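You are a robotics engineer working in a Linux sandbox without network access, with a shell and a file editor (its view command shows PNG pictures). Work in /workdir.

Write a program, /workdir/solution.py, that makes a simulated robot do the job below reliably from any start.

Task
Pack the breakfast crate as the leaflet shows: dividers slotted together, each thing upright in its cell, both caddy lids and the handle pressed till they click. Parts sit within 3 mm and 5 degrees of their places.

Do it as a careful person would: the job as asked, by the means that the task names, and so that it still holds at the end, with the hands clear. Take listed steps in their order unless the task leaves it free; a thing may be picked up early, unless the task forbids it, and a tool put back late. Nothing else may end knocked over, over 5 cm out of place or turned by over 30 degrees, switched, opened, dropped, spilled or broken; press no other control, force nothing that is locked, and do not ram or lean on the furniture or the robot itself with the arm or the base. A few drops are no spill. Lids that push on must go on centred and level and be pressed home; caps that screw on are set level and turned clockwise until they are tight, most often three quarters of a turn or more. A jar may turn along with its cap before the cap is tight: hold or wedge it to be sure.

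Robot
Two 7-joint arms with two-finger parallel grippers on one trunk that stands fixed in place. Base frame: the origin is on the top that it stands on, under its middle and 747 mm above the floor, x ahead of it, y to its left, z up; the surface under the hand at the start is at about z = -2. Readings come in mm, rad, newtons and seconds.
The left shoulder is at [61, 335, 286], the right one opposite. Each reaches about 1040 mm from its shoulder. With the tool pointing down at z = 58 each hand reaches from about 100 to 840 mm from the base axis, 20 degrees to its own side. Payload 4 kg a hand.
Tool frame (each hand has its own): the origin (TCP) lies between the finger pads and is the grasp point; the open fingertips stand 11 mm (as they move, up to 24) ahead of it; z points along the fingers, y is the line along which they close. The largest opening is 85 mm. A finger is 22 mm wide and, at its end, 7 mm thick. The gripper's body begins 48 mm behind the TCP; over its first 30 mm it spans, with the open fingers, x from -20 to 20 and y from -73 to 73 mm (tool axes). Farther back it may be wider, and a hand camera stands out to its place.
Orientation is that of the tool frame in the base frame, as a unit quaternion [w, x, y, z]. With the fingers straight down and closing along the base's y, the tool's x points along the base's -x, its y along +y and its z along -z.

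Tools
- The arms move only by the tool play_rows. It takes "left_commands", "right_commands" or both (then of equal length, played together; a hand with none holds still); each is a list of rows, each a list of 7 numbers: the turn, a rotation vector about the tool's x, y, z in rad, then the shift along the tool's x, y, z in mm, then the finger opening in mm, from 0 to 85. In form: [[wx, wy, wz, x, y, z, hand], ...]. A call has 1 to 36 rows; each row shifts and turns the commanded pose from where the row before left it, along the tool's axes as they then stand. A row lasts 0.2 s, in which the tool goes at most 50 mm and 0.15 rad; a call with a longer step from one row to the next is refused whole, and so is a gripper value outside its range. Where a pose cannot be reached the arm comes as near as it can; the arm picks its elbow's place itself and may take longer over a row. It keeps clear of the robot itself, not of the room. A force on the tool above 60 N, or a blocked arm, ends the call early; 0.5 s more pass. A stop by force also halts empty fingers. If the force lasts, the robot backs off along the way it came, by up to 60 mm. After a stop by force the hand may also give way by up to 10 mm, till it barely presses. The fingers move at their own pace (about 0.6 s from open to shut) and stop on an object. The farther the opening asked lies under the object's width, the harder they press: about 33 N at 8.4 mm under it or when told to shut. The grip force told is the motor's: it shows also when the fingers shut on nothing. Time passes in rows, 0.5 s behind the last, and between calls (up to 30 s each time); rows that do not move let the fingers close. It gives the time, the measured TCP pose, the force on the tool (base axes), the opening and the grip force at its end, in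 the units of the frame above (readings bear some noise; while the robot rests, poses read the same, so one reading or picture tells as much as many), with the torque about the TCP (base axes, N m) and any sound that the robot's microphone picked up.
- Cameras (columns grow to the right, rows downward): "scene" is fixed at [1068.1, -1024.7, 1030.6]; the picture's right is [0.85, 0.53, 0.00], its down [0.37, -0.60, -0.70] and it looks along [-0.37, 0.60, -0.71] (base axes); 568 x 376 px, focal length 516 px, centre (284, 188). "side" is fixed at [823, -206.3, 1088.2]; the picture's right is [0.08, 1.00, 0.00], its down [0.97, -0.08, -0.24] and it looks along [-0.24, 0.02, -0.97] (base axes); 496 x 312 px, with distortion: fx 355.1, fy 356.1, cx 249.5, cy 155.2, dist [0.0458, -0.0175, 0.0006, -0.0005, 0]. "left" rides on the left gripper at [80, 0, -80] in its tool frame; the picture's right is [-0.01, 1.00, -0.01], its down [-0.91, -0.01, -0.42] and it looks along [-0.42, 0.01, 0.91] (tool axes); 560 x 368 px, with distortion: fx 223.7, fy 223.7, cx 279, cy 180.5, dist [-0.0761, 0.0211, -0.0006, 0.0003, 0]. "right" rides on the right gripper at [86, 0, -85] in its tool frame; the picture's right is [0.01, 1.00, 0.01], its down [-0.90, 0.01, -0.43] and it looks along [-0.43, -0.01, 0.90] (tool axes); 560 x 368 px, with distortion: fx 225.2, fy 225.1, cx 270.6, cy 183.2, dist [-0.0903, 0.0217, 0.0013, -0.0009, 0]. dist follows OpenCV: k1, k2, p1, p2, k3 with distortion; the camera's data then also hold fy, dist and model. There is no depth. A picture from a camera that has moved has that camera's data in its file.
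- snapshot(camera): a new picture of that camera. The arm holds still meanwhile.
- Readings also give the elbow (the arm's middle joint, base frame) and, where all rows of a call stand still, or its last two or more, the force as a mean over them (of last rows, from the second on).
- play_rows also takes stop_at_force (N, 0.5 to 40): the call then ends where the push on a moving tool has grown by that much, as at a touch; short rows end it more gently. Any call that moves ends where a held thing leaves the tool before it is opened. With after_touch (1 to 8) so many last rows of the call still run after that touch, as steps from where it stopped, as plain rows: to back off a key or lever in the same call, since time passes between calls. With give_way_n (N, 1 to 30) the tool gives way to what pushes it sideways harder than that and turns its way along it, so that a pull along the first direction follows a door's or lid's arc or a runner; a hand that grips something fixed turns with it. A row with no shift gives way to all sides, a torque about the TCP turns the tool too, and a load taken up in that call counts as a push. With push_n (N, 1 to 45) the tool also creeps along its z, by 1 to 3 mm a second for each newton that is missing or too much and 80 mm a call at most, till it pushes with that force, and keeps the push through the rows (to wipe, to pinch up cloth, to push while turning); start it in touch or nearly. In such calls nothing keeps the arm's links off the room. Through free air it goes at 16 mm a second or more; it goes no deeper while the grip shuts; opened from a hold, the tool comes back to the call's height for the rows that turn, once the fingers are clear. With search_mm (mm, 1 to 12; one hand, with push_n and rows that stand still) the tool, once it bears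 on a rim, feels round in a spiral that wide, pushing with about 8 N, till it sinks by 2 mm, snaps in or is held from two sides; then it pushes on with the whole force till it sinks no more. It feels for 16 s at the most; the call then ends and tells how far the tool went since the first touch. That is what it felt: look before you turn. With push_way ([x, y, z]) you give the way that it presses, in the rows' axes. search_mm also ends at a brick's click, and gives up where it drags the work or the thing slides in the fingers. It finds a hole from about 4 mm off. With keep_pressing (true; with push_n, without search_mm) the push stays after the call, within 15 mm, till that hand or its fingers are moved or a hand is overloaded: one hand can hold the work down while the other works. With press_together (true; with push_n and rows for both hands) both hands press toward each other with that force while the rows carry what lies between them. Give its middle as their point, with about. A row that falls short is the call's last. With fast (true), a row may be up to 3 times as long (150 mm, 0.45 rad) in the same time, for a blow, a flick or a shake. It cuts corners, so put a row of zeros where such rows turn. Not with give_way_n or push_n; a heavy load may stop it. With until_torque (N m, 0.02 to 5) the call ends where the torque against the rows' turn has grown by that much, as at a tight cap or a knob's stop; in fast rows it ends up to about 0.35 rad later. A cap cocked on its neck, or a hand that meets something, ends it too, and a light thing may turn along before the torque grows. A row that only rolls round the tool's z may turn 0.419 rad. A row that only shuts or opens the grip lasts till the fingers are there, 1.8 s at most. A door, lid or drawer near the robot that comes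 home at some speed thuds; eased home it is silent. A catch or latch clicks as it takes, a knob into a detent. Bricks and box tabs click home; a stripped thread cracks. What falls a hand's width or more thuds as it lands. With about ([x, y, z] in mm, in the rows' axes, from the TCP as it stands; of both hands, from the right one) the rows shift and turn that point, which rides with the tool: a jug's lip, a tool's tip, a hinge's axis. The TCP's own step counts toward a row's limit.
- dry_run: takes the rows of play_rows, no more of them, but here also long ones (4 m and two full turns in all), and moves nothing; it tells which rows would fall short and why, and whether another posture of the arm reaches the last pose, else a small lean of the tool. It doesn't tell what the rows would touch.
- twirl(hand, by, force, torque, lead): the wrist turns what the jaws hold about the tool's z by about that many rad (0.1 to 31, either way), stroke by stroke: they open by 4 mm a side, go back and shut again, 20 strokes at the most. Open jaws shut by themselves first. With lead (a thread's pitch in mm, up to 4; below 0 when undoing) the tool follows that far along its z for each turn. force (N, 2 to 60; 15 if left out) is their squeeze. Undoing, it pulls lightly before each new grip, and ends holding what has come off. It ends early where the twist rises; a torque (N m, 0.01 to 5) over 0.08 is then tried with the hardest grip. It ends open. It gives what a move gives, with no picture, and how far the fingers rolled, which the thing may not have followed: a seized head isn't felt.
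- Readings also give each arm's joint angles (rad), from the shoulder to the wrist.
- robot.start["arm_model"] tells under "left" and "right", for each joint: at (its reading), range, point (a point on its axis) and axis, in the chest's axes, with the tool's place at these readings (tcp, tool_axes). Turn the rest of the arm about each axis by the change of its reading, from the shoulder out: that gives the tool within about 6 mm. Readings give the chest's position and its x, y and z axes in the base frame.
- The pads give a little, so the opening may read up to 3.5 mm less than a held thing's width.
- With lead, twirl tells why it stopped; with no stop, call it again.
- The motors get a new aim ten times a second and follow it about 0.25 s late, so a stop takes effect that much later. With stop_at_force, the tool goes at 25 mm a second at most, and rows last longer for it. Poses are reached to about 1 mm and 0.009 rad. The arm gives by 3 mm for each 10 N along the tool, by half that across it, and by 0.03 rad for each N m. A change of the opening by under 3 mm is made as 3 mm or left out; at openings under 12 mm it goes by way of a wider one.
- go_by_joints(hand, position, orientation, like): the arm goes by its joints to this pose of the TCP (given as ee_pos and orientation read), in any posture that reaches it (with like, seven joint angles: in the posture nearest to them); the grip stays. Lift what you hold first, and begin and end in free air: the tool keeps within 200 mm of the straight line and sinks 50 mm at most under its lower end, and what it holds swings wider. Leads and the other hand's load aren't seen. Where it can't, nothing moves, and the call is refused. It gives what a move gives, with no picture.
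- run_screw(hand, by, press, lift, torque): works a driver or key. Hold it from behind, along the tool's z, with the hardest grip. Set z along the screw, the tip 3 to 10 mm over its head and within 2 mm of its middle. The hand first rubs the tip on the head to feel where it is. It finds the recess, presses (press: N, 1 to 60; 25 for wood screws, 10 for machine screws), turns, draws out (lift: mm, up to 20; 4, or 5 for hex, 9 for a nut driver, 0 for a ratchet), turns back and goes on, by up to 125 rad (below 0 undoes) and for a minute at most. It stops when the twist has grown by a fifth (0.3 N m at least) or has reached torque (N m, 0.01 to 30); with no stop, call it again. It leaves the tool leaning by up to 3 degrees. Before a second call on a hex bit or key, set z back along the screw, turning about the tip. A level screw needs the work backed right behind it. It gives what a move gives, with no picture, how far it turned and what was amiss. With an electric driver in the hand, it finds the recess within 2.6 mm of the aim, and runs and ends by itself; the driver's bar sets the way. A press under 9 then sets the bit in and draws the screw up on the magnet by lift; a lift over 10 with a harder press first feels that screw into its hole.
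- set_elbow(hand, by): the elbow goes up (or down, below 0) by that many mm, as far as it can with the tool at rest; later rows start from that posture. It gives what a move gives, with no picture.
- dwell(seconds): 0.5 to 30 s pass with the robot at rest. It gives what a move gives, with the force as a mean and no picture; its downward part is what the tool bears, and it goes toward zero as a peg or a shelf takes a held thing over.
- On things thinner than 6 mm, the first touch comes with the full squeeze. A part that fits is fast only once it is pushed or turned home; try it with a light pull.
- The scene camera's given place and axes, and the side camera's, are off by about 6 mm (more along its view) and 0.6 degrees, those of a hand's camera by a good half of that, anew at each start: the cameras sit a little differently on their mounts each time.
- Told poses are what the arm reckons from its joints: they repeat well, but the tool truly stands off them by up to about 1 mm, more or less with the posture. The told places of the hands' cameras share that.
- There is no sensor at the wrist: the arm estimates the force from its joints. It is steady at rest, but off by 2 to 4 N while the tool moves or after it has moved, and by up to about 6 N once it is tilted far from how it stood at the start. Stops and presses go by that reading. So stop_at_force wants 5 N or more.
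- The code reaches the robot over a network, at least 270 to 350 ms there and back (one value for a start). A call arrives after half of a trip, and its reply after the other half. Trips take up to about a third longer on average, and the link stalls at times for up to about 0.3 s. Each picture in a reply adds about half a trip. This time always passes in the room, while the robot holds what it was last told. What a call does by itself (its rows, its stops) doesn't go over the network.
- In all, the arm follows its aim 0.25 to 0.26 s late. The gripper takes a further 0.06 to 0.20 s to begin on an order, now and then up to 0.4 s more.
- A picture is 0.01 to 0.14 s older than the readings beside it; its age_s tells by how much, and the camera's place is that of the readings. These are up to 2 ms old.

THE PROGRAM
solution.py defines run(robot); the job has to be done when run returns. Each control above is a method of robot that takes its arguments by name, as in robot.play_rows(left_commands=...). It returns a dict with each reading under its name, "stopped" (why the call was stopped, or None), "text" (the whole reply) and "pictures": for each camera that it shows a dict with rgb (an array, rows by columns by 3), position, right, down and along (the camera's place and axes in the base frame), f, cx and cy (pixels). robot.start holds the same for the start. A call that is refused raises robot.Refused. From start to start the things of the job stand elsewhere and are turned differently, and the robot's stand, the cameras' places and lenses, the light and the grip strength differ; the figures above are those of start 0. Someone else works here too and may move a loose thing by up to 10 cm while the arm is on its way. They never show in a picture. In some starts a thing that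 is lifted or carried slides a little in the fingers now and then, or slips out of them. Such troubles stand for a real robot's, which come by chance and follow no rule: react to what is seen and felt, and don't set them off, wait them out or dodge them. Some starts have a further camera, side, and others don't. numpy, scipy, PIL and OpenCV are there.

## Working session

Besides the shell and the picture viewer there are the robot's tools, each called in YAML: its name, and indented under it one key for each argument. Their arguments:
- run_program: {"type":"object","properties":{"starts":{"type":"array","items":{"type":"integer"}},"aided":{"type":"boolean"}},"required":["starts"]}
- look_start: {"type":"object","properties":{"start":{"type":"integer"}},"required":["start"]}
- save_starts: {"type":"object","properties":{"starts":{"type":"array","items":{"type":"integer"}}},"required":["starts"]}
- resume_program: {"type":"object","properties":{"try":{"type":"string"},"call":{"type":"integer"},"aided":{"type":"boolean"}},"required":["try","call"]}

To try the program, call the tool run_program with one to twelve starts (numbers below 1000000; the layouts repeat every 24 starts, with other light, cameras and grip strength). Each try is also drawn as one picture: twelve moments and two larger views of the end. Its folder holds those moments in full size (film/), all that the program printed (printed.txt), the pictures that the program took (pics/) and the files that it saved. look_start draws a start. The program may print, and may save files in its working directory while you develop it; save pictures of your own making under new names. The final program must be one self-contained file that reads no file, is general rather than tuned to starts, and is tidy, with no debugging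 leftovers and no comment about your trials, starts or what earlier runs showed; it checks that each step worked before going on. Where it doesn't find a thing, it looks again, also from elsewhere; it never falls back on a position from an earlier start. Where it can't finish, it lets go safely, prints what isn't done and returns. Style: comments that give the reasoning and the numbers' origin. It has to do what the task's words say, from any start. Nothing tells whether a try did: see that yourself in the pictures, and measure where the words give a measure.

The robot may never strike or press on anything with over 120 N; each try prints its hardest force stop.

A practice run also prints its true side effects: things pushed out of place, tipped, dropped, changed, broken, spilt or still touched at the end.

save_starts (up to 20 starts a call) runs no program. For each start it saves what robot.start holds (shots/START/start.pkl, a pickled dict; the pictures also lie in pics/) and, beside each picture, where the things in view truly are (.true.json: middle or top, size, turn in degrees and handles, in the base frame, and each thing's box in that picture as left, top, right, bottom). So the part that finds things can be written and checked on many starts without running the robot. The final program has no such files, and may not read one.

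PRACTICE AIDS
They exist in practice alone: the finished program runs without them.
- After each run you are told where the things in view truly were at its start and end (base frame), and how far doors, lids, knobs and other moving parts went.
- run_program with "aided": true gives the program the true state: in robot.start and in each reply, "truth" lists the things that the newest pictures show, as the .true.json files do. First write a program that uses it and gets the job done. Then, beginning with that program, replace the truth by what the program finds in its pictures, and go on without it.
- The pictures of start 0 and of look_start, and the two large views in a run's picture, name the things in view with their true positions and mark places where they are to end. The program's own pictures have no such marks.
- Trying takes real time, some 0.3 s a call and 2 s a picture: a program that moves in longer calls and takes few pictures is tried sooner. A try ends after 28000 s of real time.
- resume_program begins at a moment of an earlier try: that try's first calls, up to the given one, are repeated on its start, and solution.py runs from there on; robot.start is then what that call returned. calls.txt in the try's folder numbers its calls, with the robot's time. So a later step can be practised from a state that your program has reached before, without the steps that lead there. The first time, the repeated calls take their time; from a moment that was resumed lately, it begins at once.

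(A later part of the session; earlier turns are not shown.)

```bash
cd /workdir; cat src/a_geom.py src/b_hand.py src/c_view.py
```

```text
import functools
import heapq
import itertools

import cv2
import numpy as np
from scipy import ndimage
from scipy.optimize import linear_sum_assignment
from scipy.spatial.transform import Rotation

# ----------------------------------------------------------------------------------------------
# Geometry. Lengths are in mm, angles in rad, everything in the robot's base frame unless said.
# ----------------------------------------------------------------------------------------------

DEG = np.pi / 180
EX, EY, UP = np.eye(3)


def vec(*values):
    return np.array(values, float)


def norm(v):
    v = np.asarray(v)
    return np.sqrt(v @ v if v.ndim == 1 else (v * v).sum(-1))


def unit(v):
    return v / (norm(v)[..., None] + 1e-12)


def cross(a, b):
    (ax, ay, az), (bx, by, bz) = a.T, b.T
    return np.array([ay * bz - az * by, az * bx - ax * bz, ax * by - ay * bx]).T


def rot(rotvec):
    return cv2.Rodrigues(np.asarray(rotvec, float))[0]


def rotvec(R):
    return Rotation.from_matrix(R).as_rotvec()


def wrap(angle):
    return (angle + np.pi) % (2 * np.pi) - np.pi


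def heading(v):
    return np.arctan2(v[1], v[0])


def level(angle):
    return vec(np.cos(angle), np.sin(angle), 0)


def angle_between(a, b):
    return np.arctan2(norm(cross(a, b)), a @ b)


def turn_onto(a, b):
    """The smallest rotation that takes the direction a onto b."""
    axis = cross(a, b)
    if norm(axis) < 1e-9:
        axis = cross(a, EX if abs(a[0]) < 0.9 else EY)
    return rot(unit(axis) * angle_between(a, b))


def best_apart(points, scores, spacing, most, least):
    """Indices of the best points, no two of them closer than `spacing`."""
    order = np.argsort(-scores)[:np.count_nonzero(scores > least)]
    chosen = []
    while len(order) and len(chosen) < most:
        chosen.append(order[0])
        order = order[norm(points[order] - points[order[0]]) > spacing]
    return chosen


class Pose:
    """A rigid placement: axes R (as columns) and origin p."""

    def __init__(self, R=np.eye(3), p=(0, 0, 0)):
        self.R, self.p = R, np.array(p, float)

    def __call__(self, points):
        return np.asarray(points, float) @ self.R.T + self.p

    def __mul__(self, other):
        return Pose(self.R @ other.R, self(other.p))

    def inverse(self):
        return Pose(self.R.T, -self.p @ self.R)

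    def local(self, points):
        return (points - self.p) @ self.R

    def shifted(self, by):
        return Pose(self.R, self.p + by)

    def turned(self, R, about):
        return Pose(R @ self.R, about + R @ (self.p - about))

    def toward(self, other, share):
        return Pose(self.R @ rot(share * rotvec(self.R.T @ other.R)), self.p + share * (other.p - self.p))

    def gap(self, other):
        """Distance and angle to another pose."""
        return norm(other.p - self.p), np.arccos(np.clip((np.sum(self.R * other.R) - 1) / 2, -1, 1))

    @property
    def x(self):
        return self.R[:, 0]

    @property
    def y(self):
        return self.R[:, 1]

    @property
    def z(self):
        return self.R[:, 2]


def backed(pose, distance):
    return pose.shifted(-distance * pose.z)


class Solids:
    """A set of boxes and cylinders; it tells distances and what is hidden behind it."""

    def __init__(self, centre, axes, half, is_round):
        self.centre, self.axes, self.half, self.is_round = centre, axes, half, is_round

    @staticmethod
    def box(x, y, z):
        spans = np.array([x, y, z], float)
        return Solids(spans.mean(1)[None], np.eye(3)[None], np.ptp(spans, axis=1)[None] / 2, np.array([False]))

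    @staticmethod
    def rod(a, b, radius):
        a, b = np.asarray(a, float), np.asarray(b, float)
        return Solids((a + b)[None] / 2, turn_onto(UP, unit(b - a))[None],
                      vec(radius, radius, norm(b - a) / 2)[None], np.array([True]))

    @staticmethod
    def join(sets):
        sets = list(sets) or [Solids.box((0, 1), (0, 1), (-9000, -8999))]
        return Solids(*(np.concatenate([getattr(s, key) for s in sets])
                        for key in ("centre", "axes", "half", "is_round")))

    def placed(self, pose, scale=1.0):
        return Solids(pose(self.centre * scale), pose.R @ self.axes, self.half * scale, self.is_round)

    def grown(self, by):
        return Solids(self.centre, self.axes, self.half + by, self.is_round)

    def only(self, keep):
        return Solids(self.centre[keep], self.axes[keep], self.half[keep], self.is_round[keep])

    def surface(self, pitch):
        """Points all over the solids' surfaces."""
        clouds = []
        for centre, axes, half, is_round in zip(self.centre, self.axes, self.half, self.is_round):
            cube = np.array(list(itertools.product(*(np.linspace(-1, 1, 2 + int(2 * h / pitch)) for h in half))))
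            cube = cube[np.abs(cube).max(1) == 1]
            if is_round:
                cube[:, :2] = unit(cube[:, :2]) * np.abs(cube[:, :2]).max(1, keepdims=True)
            clouds.append(centre + (cube * half) @ axes.T)
        return np.concatenate(clouds)

    def _local(self, points):
        """The points in each solid's axes: three arrays, solids by points."""
        rows = self.axes.transpose(2, 0, 1)
        return (rows @ points.T - (rows * self.centre).sum(-1)[..., None]).astype(np.float32)

    def distances(self, points):
        """Signed distances, solids by points."""
        x, y, z = np.abs(self._local(points))
        half = self.half.astype(np.float32)
        r = self.is_round
        x[r], y[r] = np.hypot(x[r], y[r]), -1e4
        x, y, z = x - half[:, :1], y - half[:, 1:2], z - half[:, 2:]
        outside = np.sqrt(np.maximum(x, 0) ** 2 + np.maximum(y, 0) ** 2 + np.maximum(z, 0) ** 2)
        return outside + np.minimum(np.maximum(np.maximum(x, y), z), 0)

    def distance(self, points):
        return self.distances(np.atleast_2d(points)).min(0, initial=1e4)

    def near(self, points, reach):
        return self.only(self.distances(np.atleast_2d(points)).min(1) < reach)

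    def hides(self, points, eye, grow=0.0):
        """For each point: does its line of sight from the eye cross a solid (grown by so much)?"""
        if not len(points) or not len(self.half):
            return np.zeros(len(points), bool)
        start = self._local(points)
        way = self._local(eye[None]) - start
        way[np.abs(way) < 1e-6] = 1e-6
        half = np.maximum(self.half + grow, 0.01).T[..., None].astype(np.float32)
        middle, spread = -start / way, half / np.abs(way)
        r = self.is_round
        run = way[0, r] ** 2 + way[1, r] ** 2
        nearest = -(start[0, r] * way[0, r] + start[1, r] * way[1, r]) / run
        inside = half[0, r] ** 2 - (start[0, r] * way[1, r] - start[1, r] * way[0, r]) ** 2 / run
        middle[:2, r] = nearest
        spread[:2, r] = np.sign(inside) * np.sqrt(np.abs(inside) / run)
        return (np.maximum((middle - spread).max(0), 0) < np.minimum((middle + spread).min(0), 1)).any(0)


# ----------------------------------------------------------------------------------------------
# The hand's shape, in the tool frame. Finger and palm are from the robot's description; linkage,
# camera and wrist were measured in pictures that one hand took of the other.
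# ----------------------------------------------------------------------------------------------

def tip_reach(opening):
    """How far the fingertips stand ahead of the TCP: they swing on 57.5 mm links, 11 (open) to 24 mm."""
    return np.sqrt(57.5 ** 2 - (opening / 2 - 5.5) ** 2) - 33


def hand_solids(opening):
    w, tip = opening / 2, tip_reach(opening)
    parts = [Solids.box((-20, 20), (-22, 22), (-75, -48)),
             Solids.box((-22, 22), (-44, 44), (-102, -68)),
             Solids.rod((0, 0, -100), (0, 0, -200), 39),
             Solids.box((37, 72), (-5, 5), (-127, -100)),
             Solids.box((66, 107), (-15, 15), (-119, -80)),
             Solids.box((30, 84), (-47, 47), (-174, -136))]
    for side in (-1, 1):
        parts += [Solids.box((-11, 11), (side * w, side * (w + 7.5)), (tip - 38, tip)),
                  Solids.box((-8, 8), (side * w, side * (w + 12.5)), (tip - 40, tip - 6)),
                  Solids.box((-14, 14), (side * (w + 2), side * (w + 17)), (tip - 52, tip - 37)),
                  Solids.box((-14, 14), (side * (w + 2), side * (w + 31)), (tip - 58, tip - 43))]
        for width, (y0, z0), (y1, z1) in ((19.5, (13, -77), (w + 7.5, tip - 45)),
                                          (14, (57 + w / 8, -62 - w * 0.6), (w + 25.5, tip - 51))):
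            a, b = vec(0, side * y0, z0), vec(0, side * y1, z1)
            link = Solids.box((-width, width), (-6, 6), (-5, norm(b - a) + 4))
            parts.append(link.placed(Pose(turn_onto(UP, unit(b - a)), a)))
    return Solids.join(parts)


# The arm as shoulder, elbow and wrist; lengths and joint ranges are those of the robot's arm model.
SHOULDER = {"left": vec(61, 335, 286), "right": vec(61, -335, 286)}
UPPER_ARM, FOREARM, WRIST_TO_TCP = 421, 314, 310
HANDS = tuple(SHOULDER)
MID_REACH = Pose(p=(480, 0, 0))


PATCH = 16


@functools.cache
def hand_cloud(opening):
    """Points on the hand, and how far each is to stay off things: the farther from the tips, the more.

    For speed they are sorted into patches: also given are the patches' middles, and each point's patch.
    """
    solids = hand_solids(opening)
    fingers = solids.centre[:, 2] > tip_reach(opening) - 30
    points = np.vstack([solids.only(fingers).surface(3.5), solids.only(~fingers).surface(12)])
    margins = np.r_[np.clip((-points[:, 2] - 10) / 15, 0, 6), 50, 55, 70, 80]
    points = np.vstack([points, [(0, 0, -z) for z in np.linspace(220, WRIST_TO_TCP, 4)]])
    middles = best_apart(points, 1 + margins, PATCH, len(points), 0)
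    return points, margins, middles, norm(points[:, None] - points[middles]).argmin(1)


def clearance(poses, opening, obstacles, cargo=()):
    """The least room that the hand, and points that it carries, have at these poses; 40 mm at the most."""
    points, margins, middles, patch = hand_cloud(round(opening))
    room = 40.0
    for pose in poses:
        near = obstacles.near(pose((20, 0, -120)), 320)
        rough = near.distances(pose(points[middles])) - margins[middles]
        room = rough.min(initial=room)
        close = rough < room + PATCH
        if close.any():
            some = close.any(0)[patch]
            room = (near.only(close.any(1)).distance(pose(points[some])) - margins[some]).min(initial=room)
        if len(cargo):
            room = near.near(pose(cargo[::20]), room + 60).distance(pose(cargo)).min(initial=room)
    return room


def tool_pose(readings, hand):
    w, x, y, z = readings[hand + "_orientation"]
    return Pose(Rotation.from_quat([x, y, z, w]).as_matrix(), readings[hand + "_ee_pos"])


def arm_solids(hand, tool, elbow, opening):
    shoulder, wrist = SHOULDER[hand], tool((0, 0, -WRIST_TO_TCP))
    return Solids.join([hand_solids(np.clip(opening, 0, 85)).placed(tool),
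                        Solids.rod(tool((0, 0, -200)), tool((0, 0, -WRIST_TO_TCP - 45)), 55),
                        Solids.rod(wrist, elbow, 55), Solids.rod(elbow, shoulder, 60),
                        Solids.rod(shoulder * (1, 1, 0), shoulder + 50 * UP, 55)])


def robot_solids(readings, hands=HANDS):
    return Solids.join(arm_solids(hand, tool_pose(readings, hand), vec(*readings[hand + "_elbow"]),
                                  readings[hand + "_gripper_width"]) for hand in hands)


# ----------------------------------------------------------------------------------------------
# Pictures, and the fitting of a known shape to the edges in them
# ----------------------------------------------------------------------------------------------

CLEAR_EDGE = 0.05       # a slope of the tones (per pixel) that is surely an edge: five times the grain


def tones_of(rgb):
    """Brightness and two colour differences, on a log scale so that shade changes them little."""
    # The offset of 25 grey levels keeps the grain of dark parts small. Colour counts about twice as
    # much as brightness, since shadows and wood grain have next to none.
    mix = np.array([[1 / 3, 1 / 3, 1 / 3], [1.2, -1.2, 0], [0.5, 0.5, -1.0]], np.float32)
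    return np.log(np.asarray(rgb, np.float32) + 25) @ mix.T


def orientations(tones):
    """Edges as strength (0 to 1) times cosine and sine of twice their normal's angle from the first axis."""
    gx, gy = np.gradient(tones, axis=(0, 1))
    field = np.stack([(gx * gx - gy * gy).sum(-1), 2 * (gx * gy).sum(-1)], -1)
    return field / (norm(field)[..., None] + CLEAR_EDGE ** 2)


class Mount:
    """How a camera truly sits against its told place: a small pose in the camera's own axes."""

    def __init__(self):
        self.error, self.white = Pose(), np.ones(3)


class View:
    """One picture with its camera. `cover` holds those parts of the robot that may be in the way."""

    def __init__(self, picture, mount, cover):
        self.mount = mount
        self.told = Pose(np.array([picture["right"], picture["down"], picture["along"]], float).T,
                         picture["position"])
        self.cover = cover.only(cover.distances(self.told.p[None])[:, 0] > 25)      # but for its own housing
        self.focal = vec(picture["f"], picture.get("fy", picture["f"]))
        self.centre = vec(picture["cx"], picture["cy"]) - 0.5
        self.lens = np.array(picture.get("dist", np.zeros(5)), float)
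        self.rgb = np.asarray(picture["rgb"], np.uint8)
        self.size = vec(*self.rgb.shape[1::-1])

    @property
    def pose(self):
        return self.told * self.mount.error

    def smooth(self):
        return cv2.GaussianBlur(self.rgb.astype(np.float32), (0, 0), 0.6)

    def field(self):
        return orientations(tones_of(self.smooth))

    def open(self):
        """1 where a pixel shows the room, 0 where it shows the robot."""
        width, height = self.size.astype(int)
        pixels = np.stack(np.meshgrid(np.arange(3.5, width, 8), np.arange(3.5, height, 8)), -1)
        far = self.pose.p + 2500 * self.rays(pixels.reshape(-1, 2))
        free = ~self.cover.hides(far, self.pose.p, 3).reshape(pixels.shape[:2])
        return cv2.resize(free.astype(np.uint8), (width, height), interpolation=cv2.INTER_NEAREST)

    def rays(self, pixels):
        matrix = np.array([[self.focal[0], 0, self.centre[0]], [0, self.focal[1], self.centre[1]], [0, 0, 1]])
        flat = cv2.undistortPoints(np.array(pixels, float)[:, None], matrix, self.lens)[:, 0]
        return unit(np.column_stack([flat, np.ones(len(flat))])) @ self.pose.R.T

    def project(self, points):
        """Pixels of the points, and whether they lie in the picture."""
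        q = self.pose.local(points)
        depth = np.maximum(q[..., 2], 1)
        x, y = q[..., 0] / depth, q[..., 1] / depth
        k1, k2, p1, p2, k3 = self.lens
        r = np.minimum(x * x + y * y, 4)
        radial = 1 + r * (k1 + r * (k2 + r * k3)) + 2 * (p1 * y + p2 * x)
        u = (x * radial + p2 * r) * self.focal[0] + self.centre[0]
        v = (y * radial + p1 * r) * self.focal[1] + self.centre[1]
        inside = (depth > 15) & (r < 4) & (u > 3) & (u < self.size[0] - 4) & (v > 3) & (v < self.size[1] - 4)
        return np.stack([u, v], -1), inside

    def sees(self, points, others=None):
        seen = self.project(points)[1]
        seen[seen] = ~self.cover.hides(points[seen], self.pose.p, 2.5)
        if others is not None:
            seen[seen] = ~others.hides(points[seen], self.pose.p, -0.5)
        return seen

    def sample(self, pixels, image=None):
        """The picture at a table of pixels. OpenCV takes tables of 1 to 32767 rows."""
        if not pixels.size:
            return np.zeros(pixels.shape[:2] + (3,))
        return np.concatenate([cv2.remap(self.smooth if image is None else image, np.float32(pixels[k:k + 30000]), None,
                                         cv2.INTER_LINEAR, borderMode=cv2.BORDER_REPLICATE)
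                               for k in range(0, len(pixels), 30000)])


class Edges:
    """The edges that one view shows within `reach` mm of the outline of a body."""

    def __init__(self, body, view, others, reach):
        points, tangents, lighter = body.outline(view.pose.p)
        seen = view.sees(points, others)
        self.view, self.points, self.count = view, points[seen], int(seen.sum())
        if not self.count:
            return
        nearby = view.project(self.points[:, None] + 0.1 * np.eye(4, 3))[0]
        self.pixels, flow = nearby[:, 3], (nearby[:, :3] - nearby[:, 3:]) / 0.1
        along = unit((flow * tangents[seen, :, None]).sum(1))
        across = along[:, ::-1] * (1, -1)
        self.gain = (flow * across[:, None]).sum(-1)       # pixels across the edge for each mm moved
        limit = np.clip(reach * norm(self.gain), 2, 24)[:, None]
        steps = np.arange(-np.ceil(limit.max()) - 1.5, np.ceil(limit.max()) + 1.6, 0.5)
        line = self.pixels[:, None] + steps[:, None] * across[:, None]
        before, on, after = (view.sample(line + k * along[:, None]) for k in (-1.2, 0, 1.2))
        profile = (before + on + after) / 3
        # An edge lies where the plain grey levels are steepest; the log scale would pull it to the dark side.
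        slope = norm(profile[:, 2:] - profile[:, :-2])
        left, mid, right = slope[:, :-2], slope[:, 1:-1], slope[:, 2:]
        offset = steps[2:-2] + 0.25 * (right - left) / np.maximum(2 * mid - left - right, 1e-6)
        peak = (mid >= left) & (mid > right) & (np.abs(offset) <= limit)
        # What changes along the outline as well is texture or another thing's edge, not this one's.
        tones = tones_of(profile)
        rise = tones[:, 3:-1] - tones[:, 1:-3]
        drift = norm(tones_of(after) - tones_of(before))[:, 2:-2] / 2.4
        contrast = np.where(peak, np.maximum(norm(rise) - 1.5 * drift, 0), 0)
        strength = contrast ** 2 / (contrast ** 2 + (CLEAR_EDGE / 2) ** 2)
        strength[rise[..., 0] * (self.gain * lighter[seen]).sum(1)[:, None] < 0] *= 0.2
        best = (strength * contrast ** 0.3 * (1 - 0.6 * np.minimum((offset / limit) ** 2, 1))).argmax(1)
        rows = np.arange(self.count)
        self.strength = strength[rows, best]
        self.offset = np.where(self.strength > 0, offset[rows, best], 0)


def robust_step(design, offsets, strength, prior_design, prior_offsets, width):
    """Least squares in which offsets far beyond `width` pixels lose their say."""
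    step = np.zeros(design.shape[1])
    for spread in (3 * width, 2 * width, width, width, width):
        weight = strength / (1 + ((offsets - design @ step) / spread) ** 2) ** 2
        step = np.linalg.solve((design.T * weight) @ design + prior_design.T @ prior_design,
                               (design.T * weight) @ offsets + prior_design.T @ prior_offsets)
    return step


def fit(body, views, others=None, reaches=(6, 3, 1.5), free="xyzRPY", frame=None):
    """Moves a body onto its edges. `free`: shifts x y z, turns R P Y about these axes, s for size.

    The axes are those of `frame`, or the base's at the body's middle.
    """
    columns = ["xyzRPYs".index(letter) for letter in free]
    damping = np.diag(vec(0.3, 0.3, 0.3, 12, 12, 12, 60)[columns])
    for reach in reaches:
        found = [e for e in (Edges(body, view, others, reach) for view in views) if e.count]
        if not found:
            break
        views = [e.view for e in found]
        points, gain, offset, strength = (np.concatenate([getattr(e, key) for e in found])
                                          for key in ("points", "gain", "offset", "strength"))
        axes = frame or Pose(p=body.middle)
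        design = np.column_stack([gain @ axes.R, cross(points - axes.p, gain) @ axes.R,
                                  (gain * (points - body.pose.p)).sum(1)])
        step = np.zeros(7)
        step[columns] = robust_step(design[:, columns], offset, strength, damping, np.zeros(len(columns)),
                                    np.maximum(0.4 * reach * norm(gain), 0.9))
        body.pose = body.pose.turned(rot(axes.R @ step[3:6]), axes.p).shifted(axes.R @ step[:3])
        body.scale *= 1 + step[6]
    return body


def support(body, views, others=None, within=1.0):
    """The share of a body's visible outline that lies on an edge, and how many points were visible."""
    hits = count = 0
    for view in views:
        edges = Edges(body, view, others, 1.5 * within)
        if edges.count:
            width = np.maximum(within * norm(edges.gain), 1.0)
            hits += (edges.strength * np.exp(-0.5 * (edges.offset / width) ** 4)).sum()
            count += edges.count
    return hits / max(count, 1), count


def evidence(body, views, others, within=1.3, chance=0.4):
    """How many more points of a body's outline lie on edges than the share that does so by chance."""
    share, count = support(body, views, others, within)
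    return (share - chance) * count


def edge_votes(view, points, tangents):
    """For points (tries by outline points): how well an edge runs along the tangents there, -1 to 1."""
    pixels, inside = view.project(points)
    middle = points[len(points) // 2]
    du, dv = unit(view.project(middle + 0.1 * tangents)[0] - view.project(middle)[0]).T
    field = view.sample(pixels, view.field)
    return (field[..., 0] * (du * du - dv * dv) - field[..., 1] * (2 * du * dv)) * inside


def shift_search(body, views, reach, pitch, others=None, axes=np.eye(3)):
    """Tries a body at all shifts within `reach` along the three axes and leaves it at the best."""
    counts = itertools.product(*(range(-int(r / pitch), int(r / pitch) + 1) for r in reach))
    shifts = pitch * np.array(list(counts)) @ axes.T
    score = -1e-6 * norm(shifts)
    for view in views:
        points, tangents, _ = body.outline(view.pose.p)
        seen = np.flatnonzero(view.sees(points, others))[::1 + len(points) // 80]
        if len(seen):
            score += np.maximum(edge_votes(view, points[seen] + shifts[:, None], tangents[seen]), 0).sum(1)
    body.pose = body.pose.shifted(shifts[score.argmax()])
    return body


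def finger_view(views, camera):
    """The mean of one hand's pictures, in its tool frame: the open fingers stay sharp, the room blurs.

    The camera's mount is shifted so that the pads lie where they are known to be.
    """
    last = views[-1]
    picture = dict(rgb=np.mean([view.rgb for view in views], 0), position=camera.p, right=camera.x, down=camera.y,
                   along=camera.z, f=last.focal[0], fy=last.focal[1], cx=last.centre[0] + 0.5,
                   cy=last.centre[1] + 0.5, dist=last.lens)
    view = View(picture, last.mount, Solids.join([]))
    view.mount.error = Pose()
    pads = shift_search(Body("pads", PADS, Pose(), 1.0), [view], (13, 13, 13), 1.3)
    fit(pads, [view], reaches=(1.5, 1), free="xyz")
    view.mount.error = Pose(p=-pads.pose.p @ camera.R)
    return view


def calibrate(crate, views, finger_views, reaches=(3, 2, 1.5, 1.5)):
    """Fits the crate and the cameras' mounts together.

    The fingers tell where a camera sits. An error in its aim turns with the wrist while the crate
    stays, so pictures from several turns of the wrist tell that. The priors are the told 3.5 mm and
    0.35 degrees, taken three times as firmly because neighbouring edge points err together.
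    """
    mounts = [view.mount for view in finger_views]
    pads = Body("pads", PADS, Pose(), 1.0)
    firmness = 3 / vec(3.5, 3.5, 3.5, *[0.35 * DEG] * 3)
    prior = np.diag(np.concatenate([vec(0.1, 0.1, 0.1, 5, 30)] + [firmness] * len(mounts)))
    for reach in reaches:
        found = [Edges(crate, view, None, reach) for view in views] + [Edges(pads, v, None, 1) for v in finger_views]
        found = [e for e in found if e.count]
        blocks = []
        for e in found:
            camera, arm = e.view.pose, e.points - crate.pose.p
            block = np.zeros((e.count, len(prior)))
            if e.view not in finger_views:
                block[:, :5] = np.column_stack([e.gain, cross(arm, e.gain)[:, 2], (e.gain * arm).sum(1)])
            first = 5 + 6 * mounts.index(e.view.mount)
            block[:, first:first + 3] = -e.gain @ camera.R
            block[:, first + 3:first + 6] = -cross(e.points - camera.p, e.gain) @ camera.R
            blocks.append(block)
        now = np.concatenate([np.zeros(5)] + [np.r_[m.error.p, rotvec(m.error.R)] for m in mounts])
        step = robust_step(np.concatenate(blocks), np.concatenate([e.offset for e in found]),
                           np.concatenate([e.strength for e in found]), prior, -prior @ now, max(0.4 * reach, 0.9))
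        crate.pose = crate.pose.turned(rot(step[3] * UP), crate.pose.p).shifted(step[:3])
        crate.scale *= 1 + step[4]
        for mount, change in zip(mounts, step[5:].reshape(-1, 6)):
            mount.error = mount.error * Pose(rot(change[3:]), change[:3])
```

```bash
cd /workdir; cat src/d_shapes.py src/e_find.py
```

```text
# ----------------------------------------------------------------------------------------------
# The parts of the kit. Their measures were read off close pictures; the whole kit comes a few
# percent larger or smaller, and that one factor is measured on the crate.
# ----------------------------------------------------------------------------------------------

def dotted(pieces, pitch, width):
    """Points along straight pieces, each given as (start, end, further numbers): point, direction, numbers."""
    rows = [np.zeros((0, 6 + width))]
    for a, b, first, last in pieces:
        a, b = vec(*a), vec(*b)
        count = max(round(norm(b - a) / pitch), 1)
        ends = np.r_[a, unit(b - a), first], np.r_[b, unit(b - a), last]
        rows.append(np.linspace(*ends, 2 * count + 1)[1::2])
    return np.split(np.concatenate(rows), (3, 6), 1)


class Shape:
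    """Solids and what outlines them: `lines` that always show (start, end and maybe the lighter side),
    `corners` that count only against the background (start, end, the two faces' normals), and `cones`
    (start, end, their radii)."""

    def __init__(self, solids, lines=(), corners=(), cones=(), height=0.0, half=0.0, pitch=5):
        self.solids, self.height, self.half = Solids.join(solids), height, half
        self.lines = dotted([(a, b, *(side or [np.zeros(3)]) * 2) for a, b, *side in lines], pitch, 3)
        self.corners = dotted([(a, b, np.r_[m, n], np.r_[m, n]) for a, b, m, n in corners], pitch, 6)
        slopes = [(r1 - r0) / norm(vec(*b) - a) for a, b, r0, r1 in cones]
        self.cones = dotted([(a, b, (r0, k), (r1, k)) for (a, b, r0, r1), k in zip(cones, slopes)], pitch, 2)

    def cloud(self):
        return self.solids.surface(12)

    def outline(self, eye):
        """Points, tangents and lighter sides of the edges, and of the cones where the sight grazes them."""
        centre, axis, numbers = self.cones
        radius, slope = numbers[:, :1], numbers[:, 1:]
        along = ((eye - centre) * axis).sum(1, keepdims=True)
        facing = eye - centre - along * axis
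        cosine = (radius + slope * along) / (norm(facing)[:, None] + 1e-9)
        grazed = np.abs(cosine[:, 0]) < 0.95
        points, tangents, normals = self.corners
        contour = ((eye - points) * normals[:, :3]).sum(1) * ((eye - points) * normals[:, 3:]).sum(1) < 0
        parts = [self.lines, [v[contour] for v in (points, tangents, 0 * points)]]
        for side in (-1, 1):
            out = unit(cosine * facing + side * np.sqrt(np.maximum(1 - cosine ** 2, 0)) * cross(axis, facing))
            parts.append([v[grazed] for v in (centre + radius * out, unit(axis + slope * out), 0 * out)])
        return [np.concatenate(column) for column in zip(*parts)]


class Body:
    """A shape at a place. Its origin is the middle of its underside, its z is up when it stands."""

    def __init__(self, name, shape, pose, scale):
        self.name, self.shape, self.pose, self.scale = name, shape, pose, scale

    def at(self, pose):
        return Body(self.name, self.shape, pose, self.scale)

    def point(self, *local):
        return self.pose(vec(*local) * self.scale)

    @property
    def height(self):
        return self.shape.height * self.scale

    @property
    def middle(self):
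        return self.point(0, 0, self.shape.height / 2)

    @property
    def top(self):
        return self.point(0, 0, self.shape.height)

    @property
    def tilt(self):
        return angle_between(self.pose.z, UP)

    @property
    def solids(self):
        return self.shape.solids.placed(self.pose, self.scale)

    def outline(self, eye):
        eye = self.pose.local(eye) / self.scale
        points, tangents, lighter = self.shape.outline(eye)
        seen = ~self.shape.solids.hides(points, eye, -0.4)
        return self.pose(points[seen] * self.scale), tangents[seen] @ self.pose.R.T, lighter[seen] @ self.pose.R.T


def chain(corners):
    return list(zip(corners, corners[1:]))


def rectangle(x, y, z):
    return chain([(-x, -y, z), (x, -y, z), (x, y, z), (-x, y, z), (-x, -y, z)])


def ring(radius, z, count=24):
    return chain([radius / np.cos(np.pi / count) * level(a) + z * UP for a in np.linspace(0, 2 * np.pi, count + 1)])


class Lathe(Shape):
    """A round thing, from its profile of (radius, height). `plain` are heights that show its own colour,
    `lettering` is the height of its printed name."""

    def __init__(self, profile, plain, lettering=0.0, rings=()):
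        cones = [(z0 * UP, z1 * UP, r0, r1) for (r0, z0), (r1, z1) in chain(profile) if z1 - z0 > 3]
        solids = [Solids.rod(a, b, min(r0, r1)) for a, b, r0, r1 in cones]
        solids += [Solids.rod(a, a + t * (b - a), r0 + t * (r1 - r0))
                   for a, b, r0, r1 in cones if r0 - r1 > 3 for t in (0.2, 0.45, 0.7)]
        lines = [piece for circle in (profile[0], profile[-1], *rings) for piece in ring(*circle)]
        super().__init__(solids, lines, cones=cones, height=profile[-1][1])
        self.profile, self.plain, self.lettering = np.array(profile), plain, lettering
        self.radius = self.profile[:, 0].max()

    def radius_at(self, z):
        return np.interp(z, self.profile[:, 1], self.profile[:, 0])


BOTTLE = Lathe([(20.7, 1), (21.4, 3), (21.5, 74), (11.5, 101.5), (14.6, 102), (14.4, 113.7)], (12, 30, 82), 58)
TUBE = Lathe([(21.3, 0.5), (21.6, 91.2)], (15, 45, 80), 67)
CADDY = Lathe([(21, 0), (21, 33), (21.4, 35), (21.4, 65), (19.5, 67), (19, 77)], (10, 25, 40), 57)
JAR = Lathe([(20.8, 1.5), (21.4, 4), (21.4, 49), (20.5, 52), (20.3, 64.3)], (9, 46, 58), 32, [(21.6, 17.5), (21.6, 41)])
SHAKER = Lathe([(20, 0.4), (20.4, 30), (20.4, 54), (19.7, 67), (15.5, 72)], (10, 22, 60), 44, [(19.7, 67)])
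LID = Lathe([(21.6, 0), (21.6, 14.3)], (8,))
LID_SEAT = 68.0     # of a closed lid's lower rim, over its caddy's foot
LID_ON_CADDY = Lathe([*(CADDY.profile[:4] - (0, LID_SEAT)), *LID.profile], LID.plain)

# The crate's frame: x points to its front, away from the leaflet, y to the side where the dividers wait.
FLOOR, RIM, DIVIDER_HEIGHT = 6.0, 38.0, 44.0
BOARD_X, BOARD_Y, BOARD_THICKNESS = (-114, 182), (-404, 404), 9.0
HANDLE_SPAN, HANDLE_BAR, BAR_WIDTH = 131.3, 123.2, 17.4
# Fixed on the board: two rows of blocks that hold the dividers on edge, and two sockets for the handle.
RACK = Solids.join([*(Solids.box((x - 9, x + 9), (177, 331), (0, 13)) for x in (-18, 86)),
                    *(Solids.box((x - 7, x + 7), (357, 387), (0, 26)) for x in (-98, 165))])


def crate_shape(inner_x=88.6, inner_y=118.6, wall=7.8):
    outer_x, outer_y = inner_x + wall, inner_y + wall
    solids = [Solids.box((-outer_x, outer_x), (-outer_y, outer_y), (0, FLOOR))]
    lines = rectangle(outer_x, outer_y, 0)
    for s in (-1, 1):
        solids += [Solids.box((s * inner_x, s * outer_x), (-outer_y, outer_y), (0, RIM)),
                   Solids.box((-outer_x, outer_x), (s * inner_y, s * outer_y), (0, RIM))]
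        lines += [((s * inner_x, y - 20, RIM), (s * inner_x, y + 20, RIM), s * EX) for y in (-90, -30, 30, 90)]
        lines += [((x - 20, s * inner_y, RIM), (x + 20, s * inner_y, RIM), s * EY) for x in (-60, 0, 60)]
        lines += [((s * outer_x, -outer_y, RIM), (s * outer_x, outer_y, RIM), -EX * (s > 0)),
                  ((-outer_x, s * outer_y, RIM), (outer_x, s * outer_y, RIM), -s * EY)]
    return Shape(solids, lines, height=RIM)


def divider_shape(half, slots, slot_z):
    """A board on edge, along its x. Its slots open at the height `slot_z`."""
    top = DIVIDER_HEIGHT
    stops = [-half + 3] + [x + k for x in slots for k in (-5, 5)] + [half - 3]
    corners = []
    for s in (-1, 1):
        for z, out in ((0, -UP), (top, UP)):
            ends = stops if z == slot_z else (stops[0], stops[-1])
            corners += [((a, 2 * s, z), (b, 2 * s, z), s * EY, out) for a, b in zip(ends[::2], ends[1::2])]
        corners += [((k * half, 2 * s, 3), (k * half, 2 * s, top - 2), s * EY, k * EX) for k in (-1, 1)]
        corners += [((s * half, -1, top), (s * half, 1, top), s * EX, UP)] * 3
    shape = Shape([Solids.box((-half, half), (-2, 2), (0, top))], corners=corners, height=top, half=half)
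    shape.slots = [(x, abs(slot_z - depth)) for x in slots for depth in (5, 10, 15)]
    return shape


def handle_shape():
    """A round bar along x on two flat legs."""
    radius, top = BAR_WIDTH / 2, 133.5
    solids, corners = [Solids.rod((-HANDLE_SPAN, 0, HANDLE_BAR), (HANDLE_SPAN, 0, HANDLE_BAR), radius)], []
    for x in (-HANDLE_SPAN, HANDLE_SPAN):
        solids.append(Solids.box((x - 2, x + 2), (-8.5, 8.5), (0, top)))
        for k in (-1, 1):
            face = x + 2 * k
            corners += [((face, 8.5 * s, 6), (face, 8.5 * s, top), k * EX, s * EY) for s in (-1, 1)]
            corners += [((face, -7, z), (face, 7, z), k * EX, out) for z, out in ((0, -UP), (top, UP))]
    return Shape(solids, corners=corners, cones=[((-122, 0, HANDLE_BAR), (122, 0, HANDLE_BAR), radius, radius)],
                 height=HANDLE_BAR + radius, half=HANDLE_SPAN)


def leaflet_shape(half=196, length=280):
    """A card that leans back at 60 degrees from its lower edge, with its prop behind it."""
    lean = Pose(rot(-30 * DEG * EY))
    corners = lean([(0, -half, 0), (0, half, 0), (0, half, length), (0, -half, length), (0, -half, 0)])
    inward = [unit(lean((0, 0, length / 2)) - (a + b) / 2) for a, b in chain(corners)]
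    return Shape([Solids.box((-60, 0), (-half, half), (0, length)).placed(lean),
                  Solids.box((-200, -100), (-half, half), (0, 170))],
                 [(a, b, side) for (a, b), side in zip(chain(corners), inward)], pitch=10)


def pads_shape(opening=85.2):
    w, tip = opening / 2, tip_reach(opening)
    lines = []
    for side in (-1, 1):
        lines += [((-7, side * w, tip), (7, side * w, tip)),
                  ((11, side * (w + 2), tip - 37.5), (11, side * (w + 6), tip - 37.5))]
        lines += [((x, side * y, tip - 4), (x, side * y, tip - 36)) for x, y in ((-11, w), (11, w + 1), (11, w + 6.6))]
    return Shape([], lines, pitch=1)


CRATE, HANDLE, LEAFLET, PADS = crate_shape(), handle_shape(), leaflet_shape(), pads_shape()
LONG, SHORT = divider_shape(118, (-60, 0, 60), DIVIDER_HEIGHT), divider_shape(88, (-30, 30), 0)
# ----------------------------------------------------------------------------------------------
# Finding things without a first guess
# ----------------------------------------------------------------------------------------------

def grid_points(frame, xs, ys, z=0.0):
    x, y = np.meshgrid(xs, ys, indexing="ij")
    return frame(np.stack([x, y, np.full(x.shape, z)], -1))


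def edge_field(views, points):
    """Edges in a plane of grid points, as a mean over the views: strength times e^(2i direction).

    Edges that truly lie in the plane fall on the same cells in every view; others are smeared out.
    """
    total, count = np.zeros(points.shape[:2] + (2,), np.float32), np.zeros(points.shape[:2], np.float32)
    for view in views:
        pixels, seen = view.project(points)
        seen &= view.sample(pixels, view.open) > 0.5
        total += seen[..., None] * orientations(tones_of(cv2.GaussianBlur(view.sample(pixels), (0, 0), 0.7)))
        count += seen
    return total / (count[..., None] + 0.3)


def peaks(score, spacing, most, least=0.0):
    """Indices of the highest local maxima."""
    top = (score == ndimage.maximum_filter(score, spacing)) & (score > least)
    return np.argwhere(top)[np.argsort(-score[top])[:most]]


def turned_field(field, angle):
    """The field in axes turned by `angle` about the grid's middle: above 0 for edges across the new x."""
    side = len(field)
    matrix = cv2.getRotationMatrix2D(((side - 1) / 2,) * 2, -angle / DEG, 1)
    return cv2.warpAffine(field @ np.float32([np.cos(2 * angle), np.sin(2 * angle)]), matrix, (side, side))


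def find_crate(views):
    """The crate, by the rectangle of its rim, anywhere in the arms' reach. None if it isn't seen."""
    pitch, rim = 3, 44
    cells = pitch * np.arange(-190, 191)
    field = edge_field(views, grid_points(MID_REACH, cells, cells, rim))
    half_x, half_y = round(92 / pitch), round(122 / pitch)
    angles = np.arange(-90, 90, 3) * DEG
    scores = []
    for angle in angles:
        across = turned_field(field, angle)
        long, short = cv2.blur(across, (2 * half_y, 5)), cv2.blur(-across, (5, 2 * half_x))
        sides = [np.roll(long, k * half_x, 0) for k in (-1, 1)] + [np.roll(short, k * half_y, 1) for k in (-1, 1)]
        scores.append(np.prod(np.maximum(sides, 0.02), 0))
    best, which = np.max(scores, 0), np.argmax(scores, 0)
    tried = []
    for i, j in peaks(best, 7, 5):
        R = rot(angles[which[i, j]] * UP)
        crate = Body("crate", CRATE, Pose(R, MID_REACH.p + R @ vec(cells[i], cells[j], rim - 38)), 1.0)
        fit(crate, views, reaches=(8, 6, 4), free="xyzY")
        tried.append((support(crate, views, within=4)[0], crate))
    score, crate = max(tried, key=lambda pair: pair[0], default=(0, None))
    return crate if score > 0.45 else None


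def sharpen_crate(crate, views):
    """The crate's true size and height. Its two rim edges are easily mixed up, so several guesses are tried."""
    tries = []
    for scale, rise in itertools.product((0.96, 0.987, 1.013, 1.04), (-7, 0, 7)):
        guess = Body("crate", CRATE, crate.pose.shifted(rise * UP), scale)
        fit(shift_search(guess, views, (8, 8, 0), 2), views, reaches=(3, 2), free="xyzYs")
        tries.append(guess)
    return max(tries, key=lambda body: support(body, views, within=1.5)[0])
```

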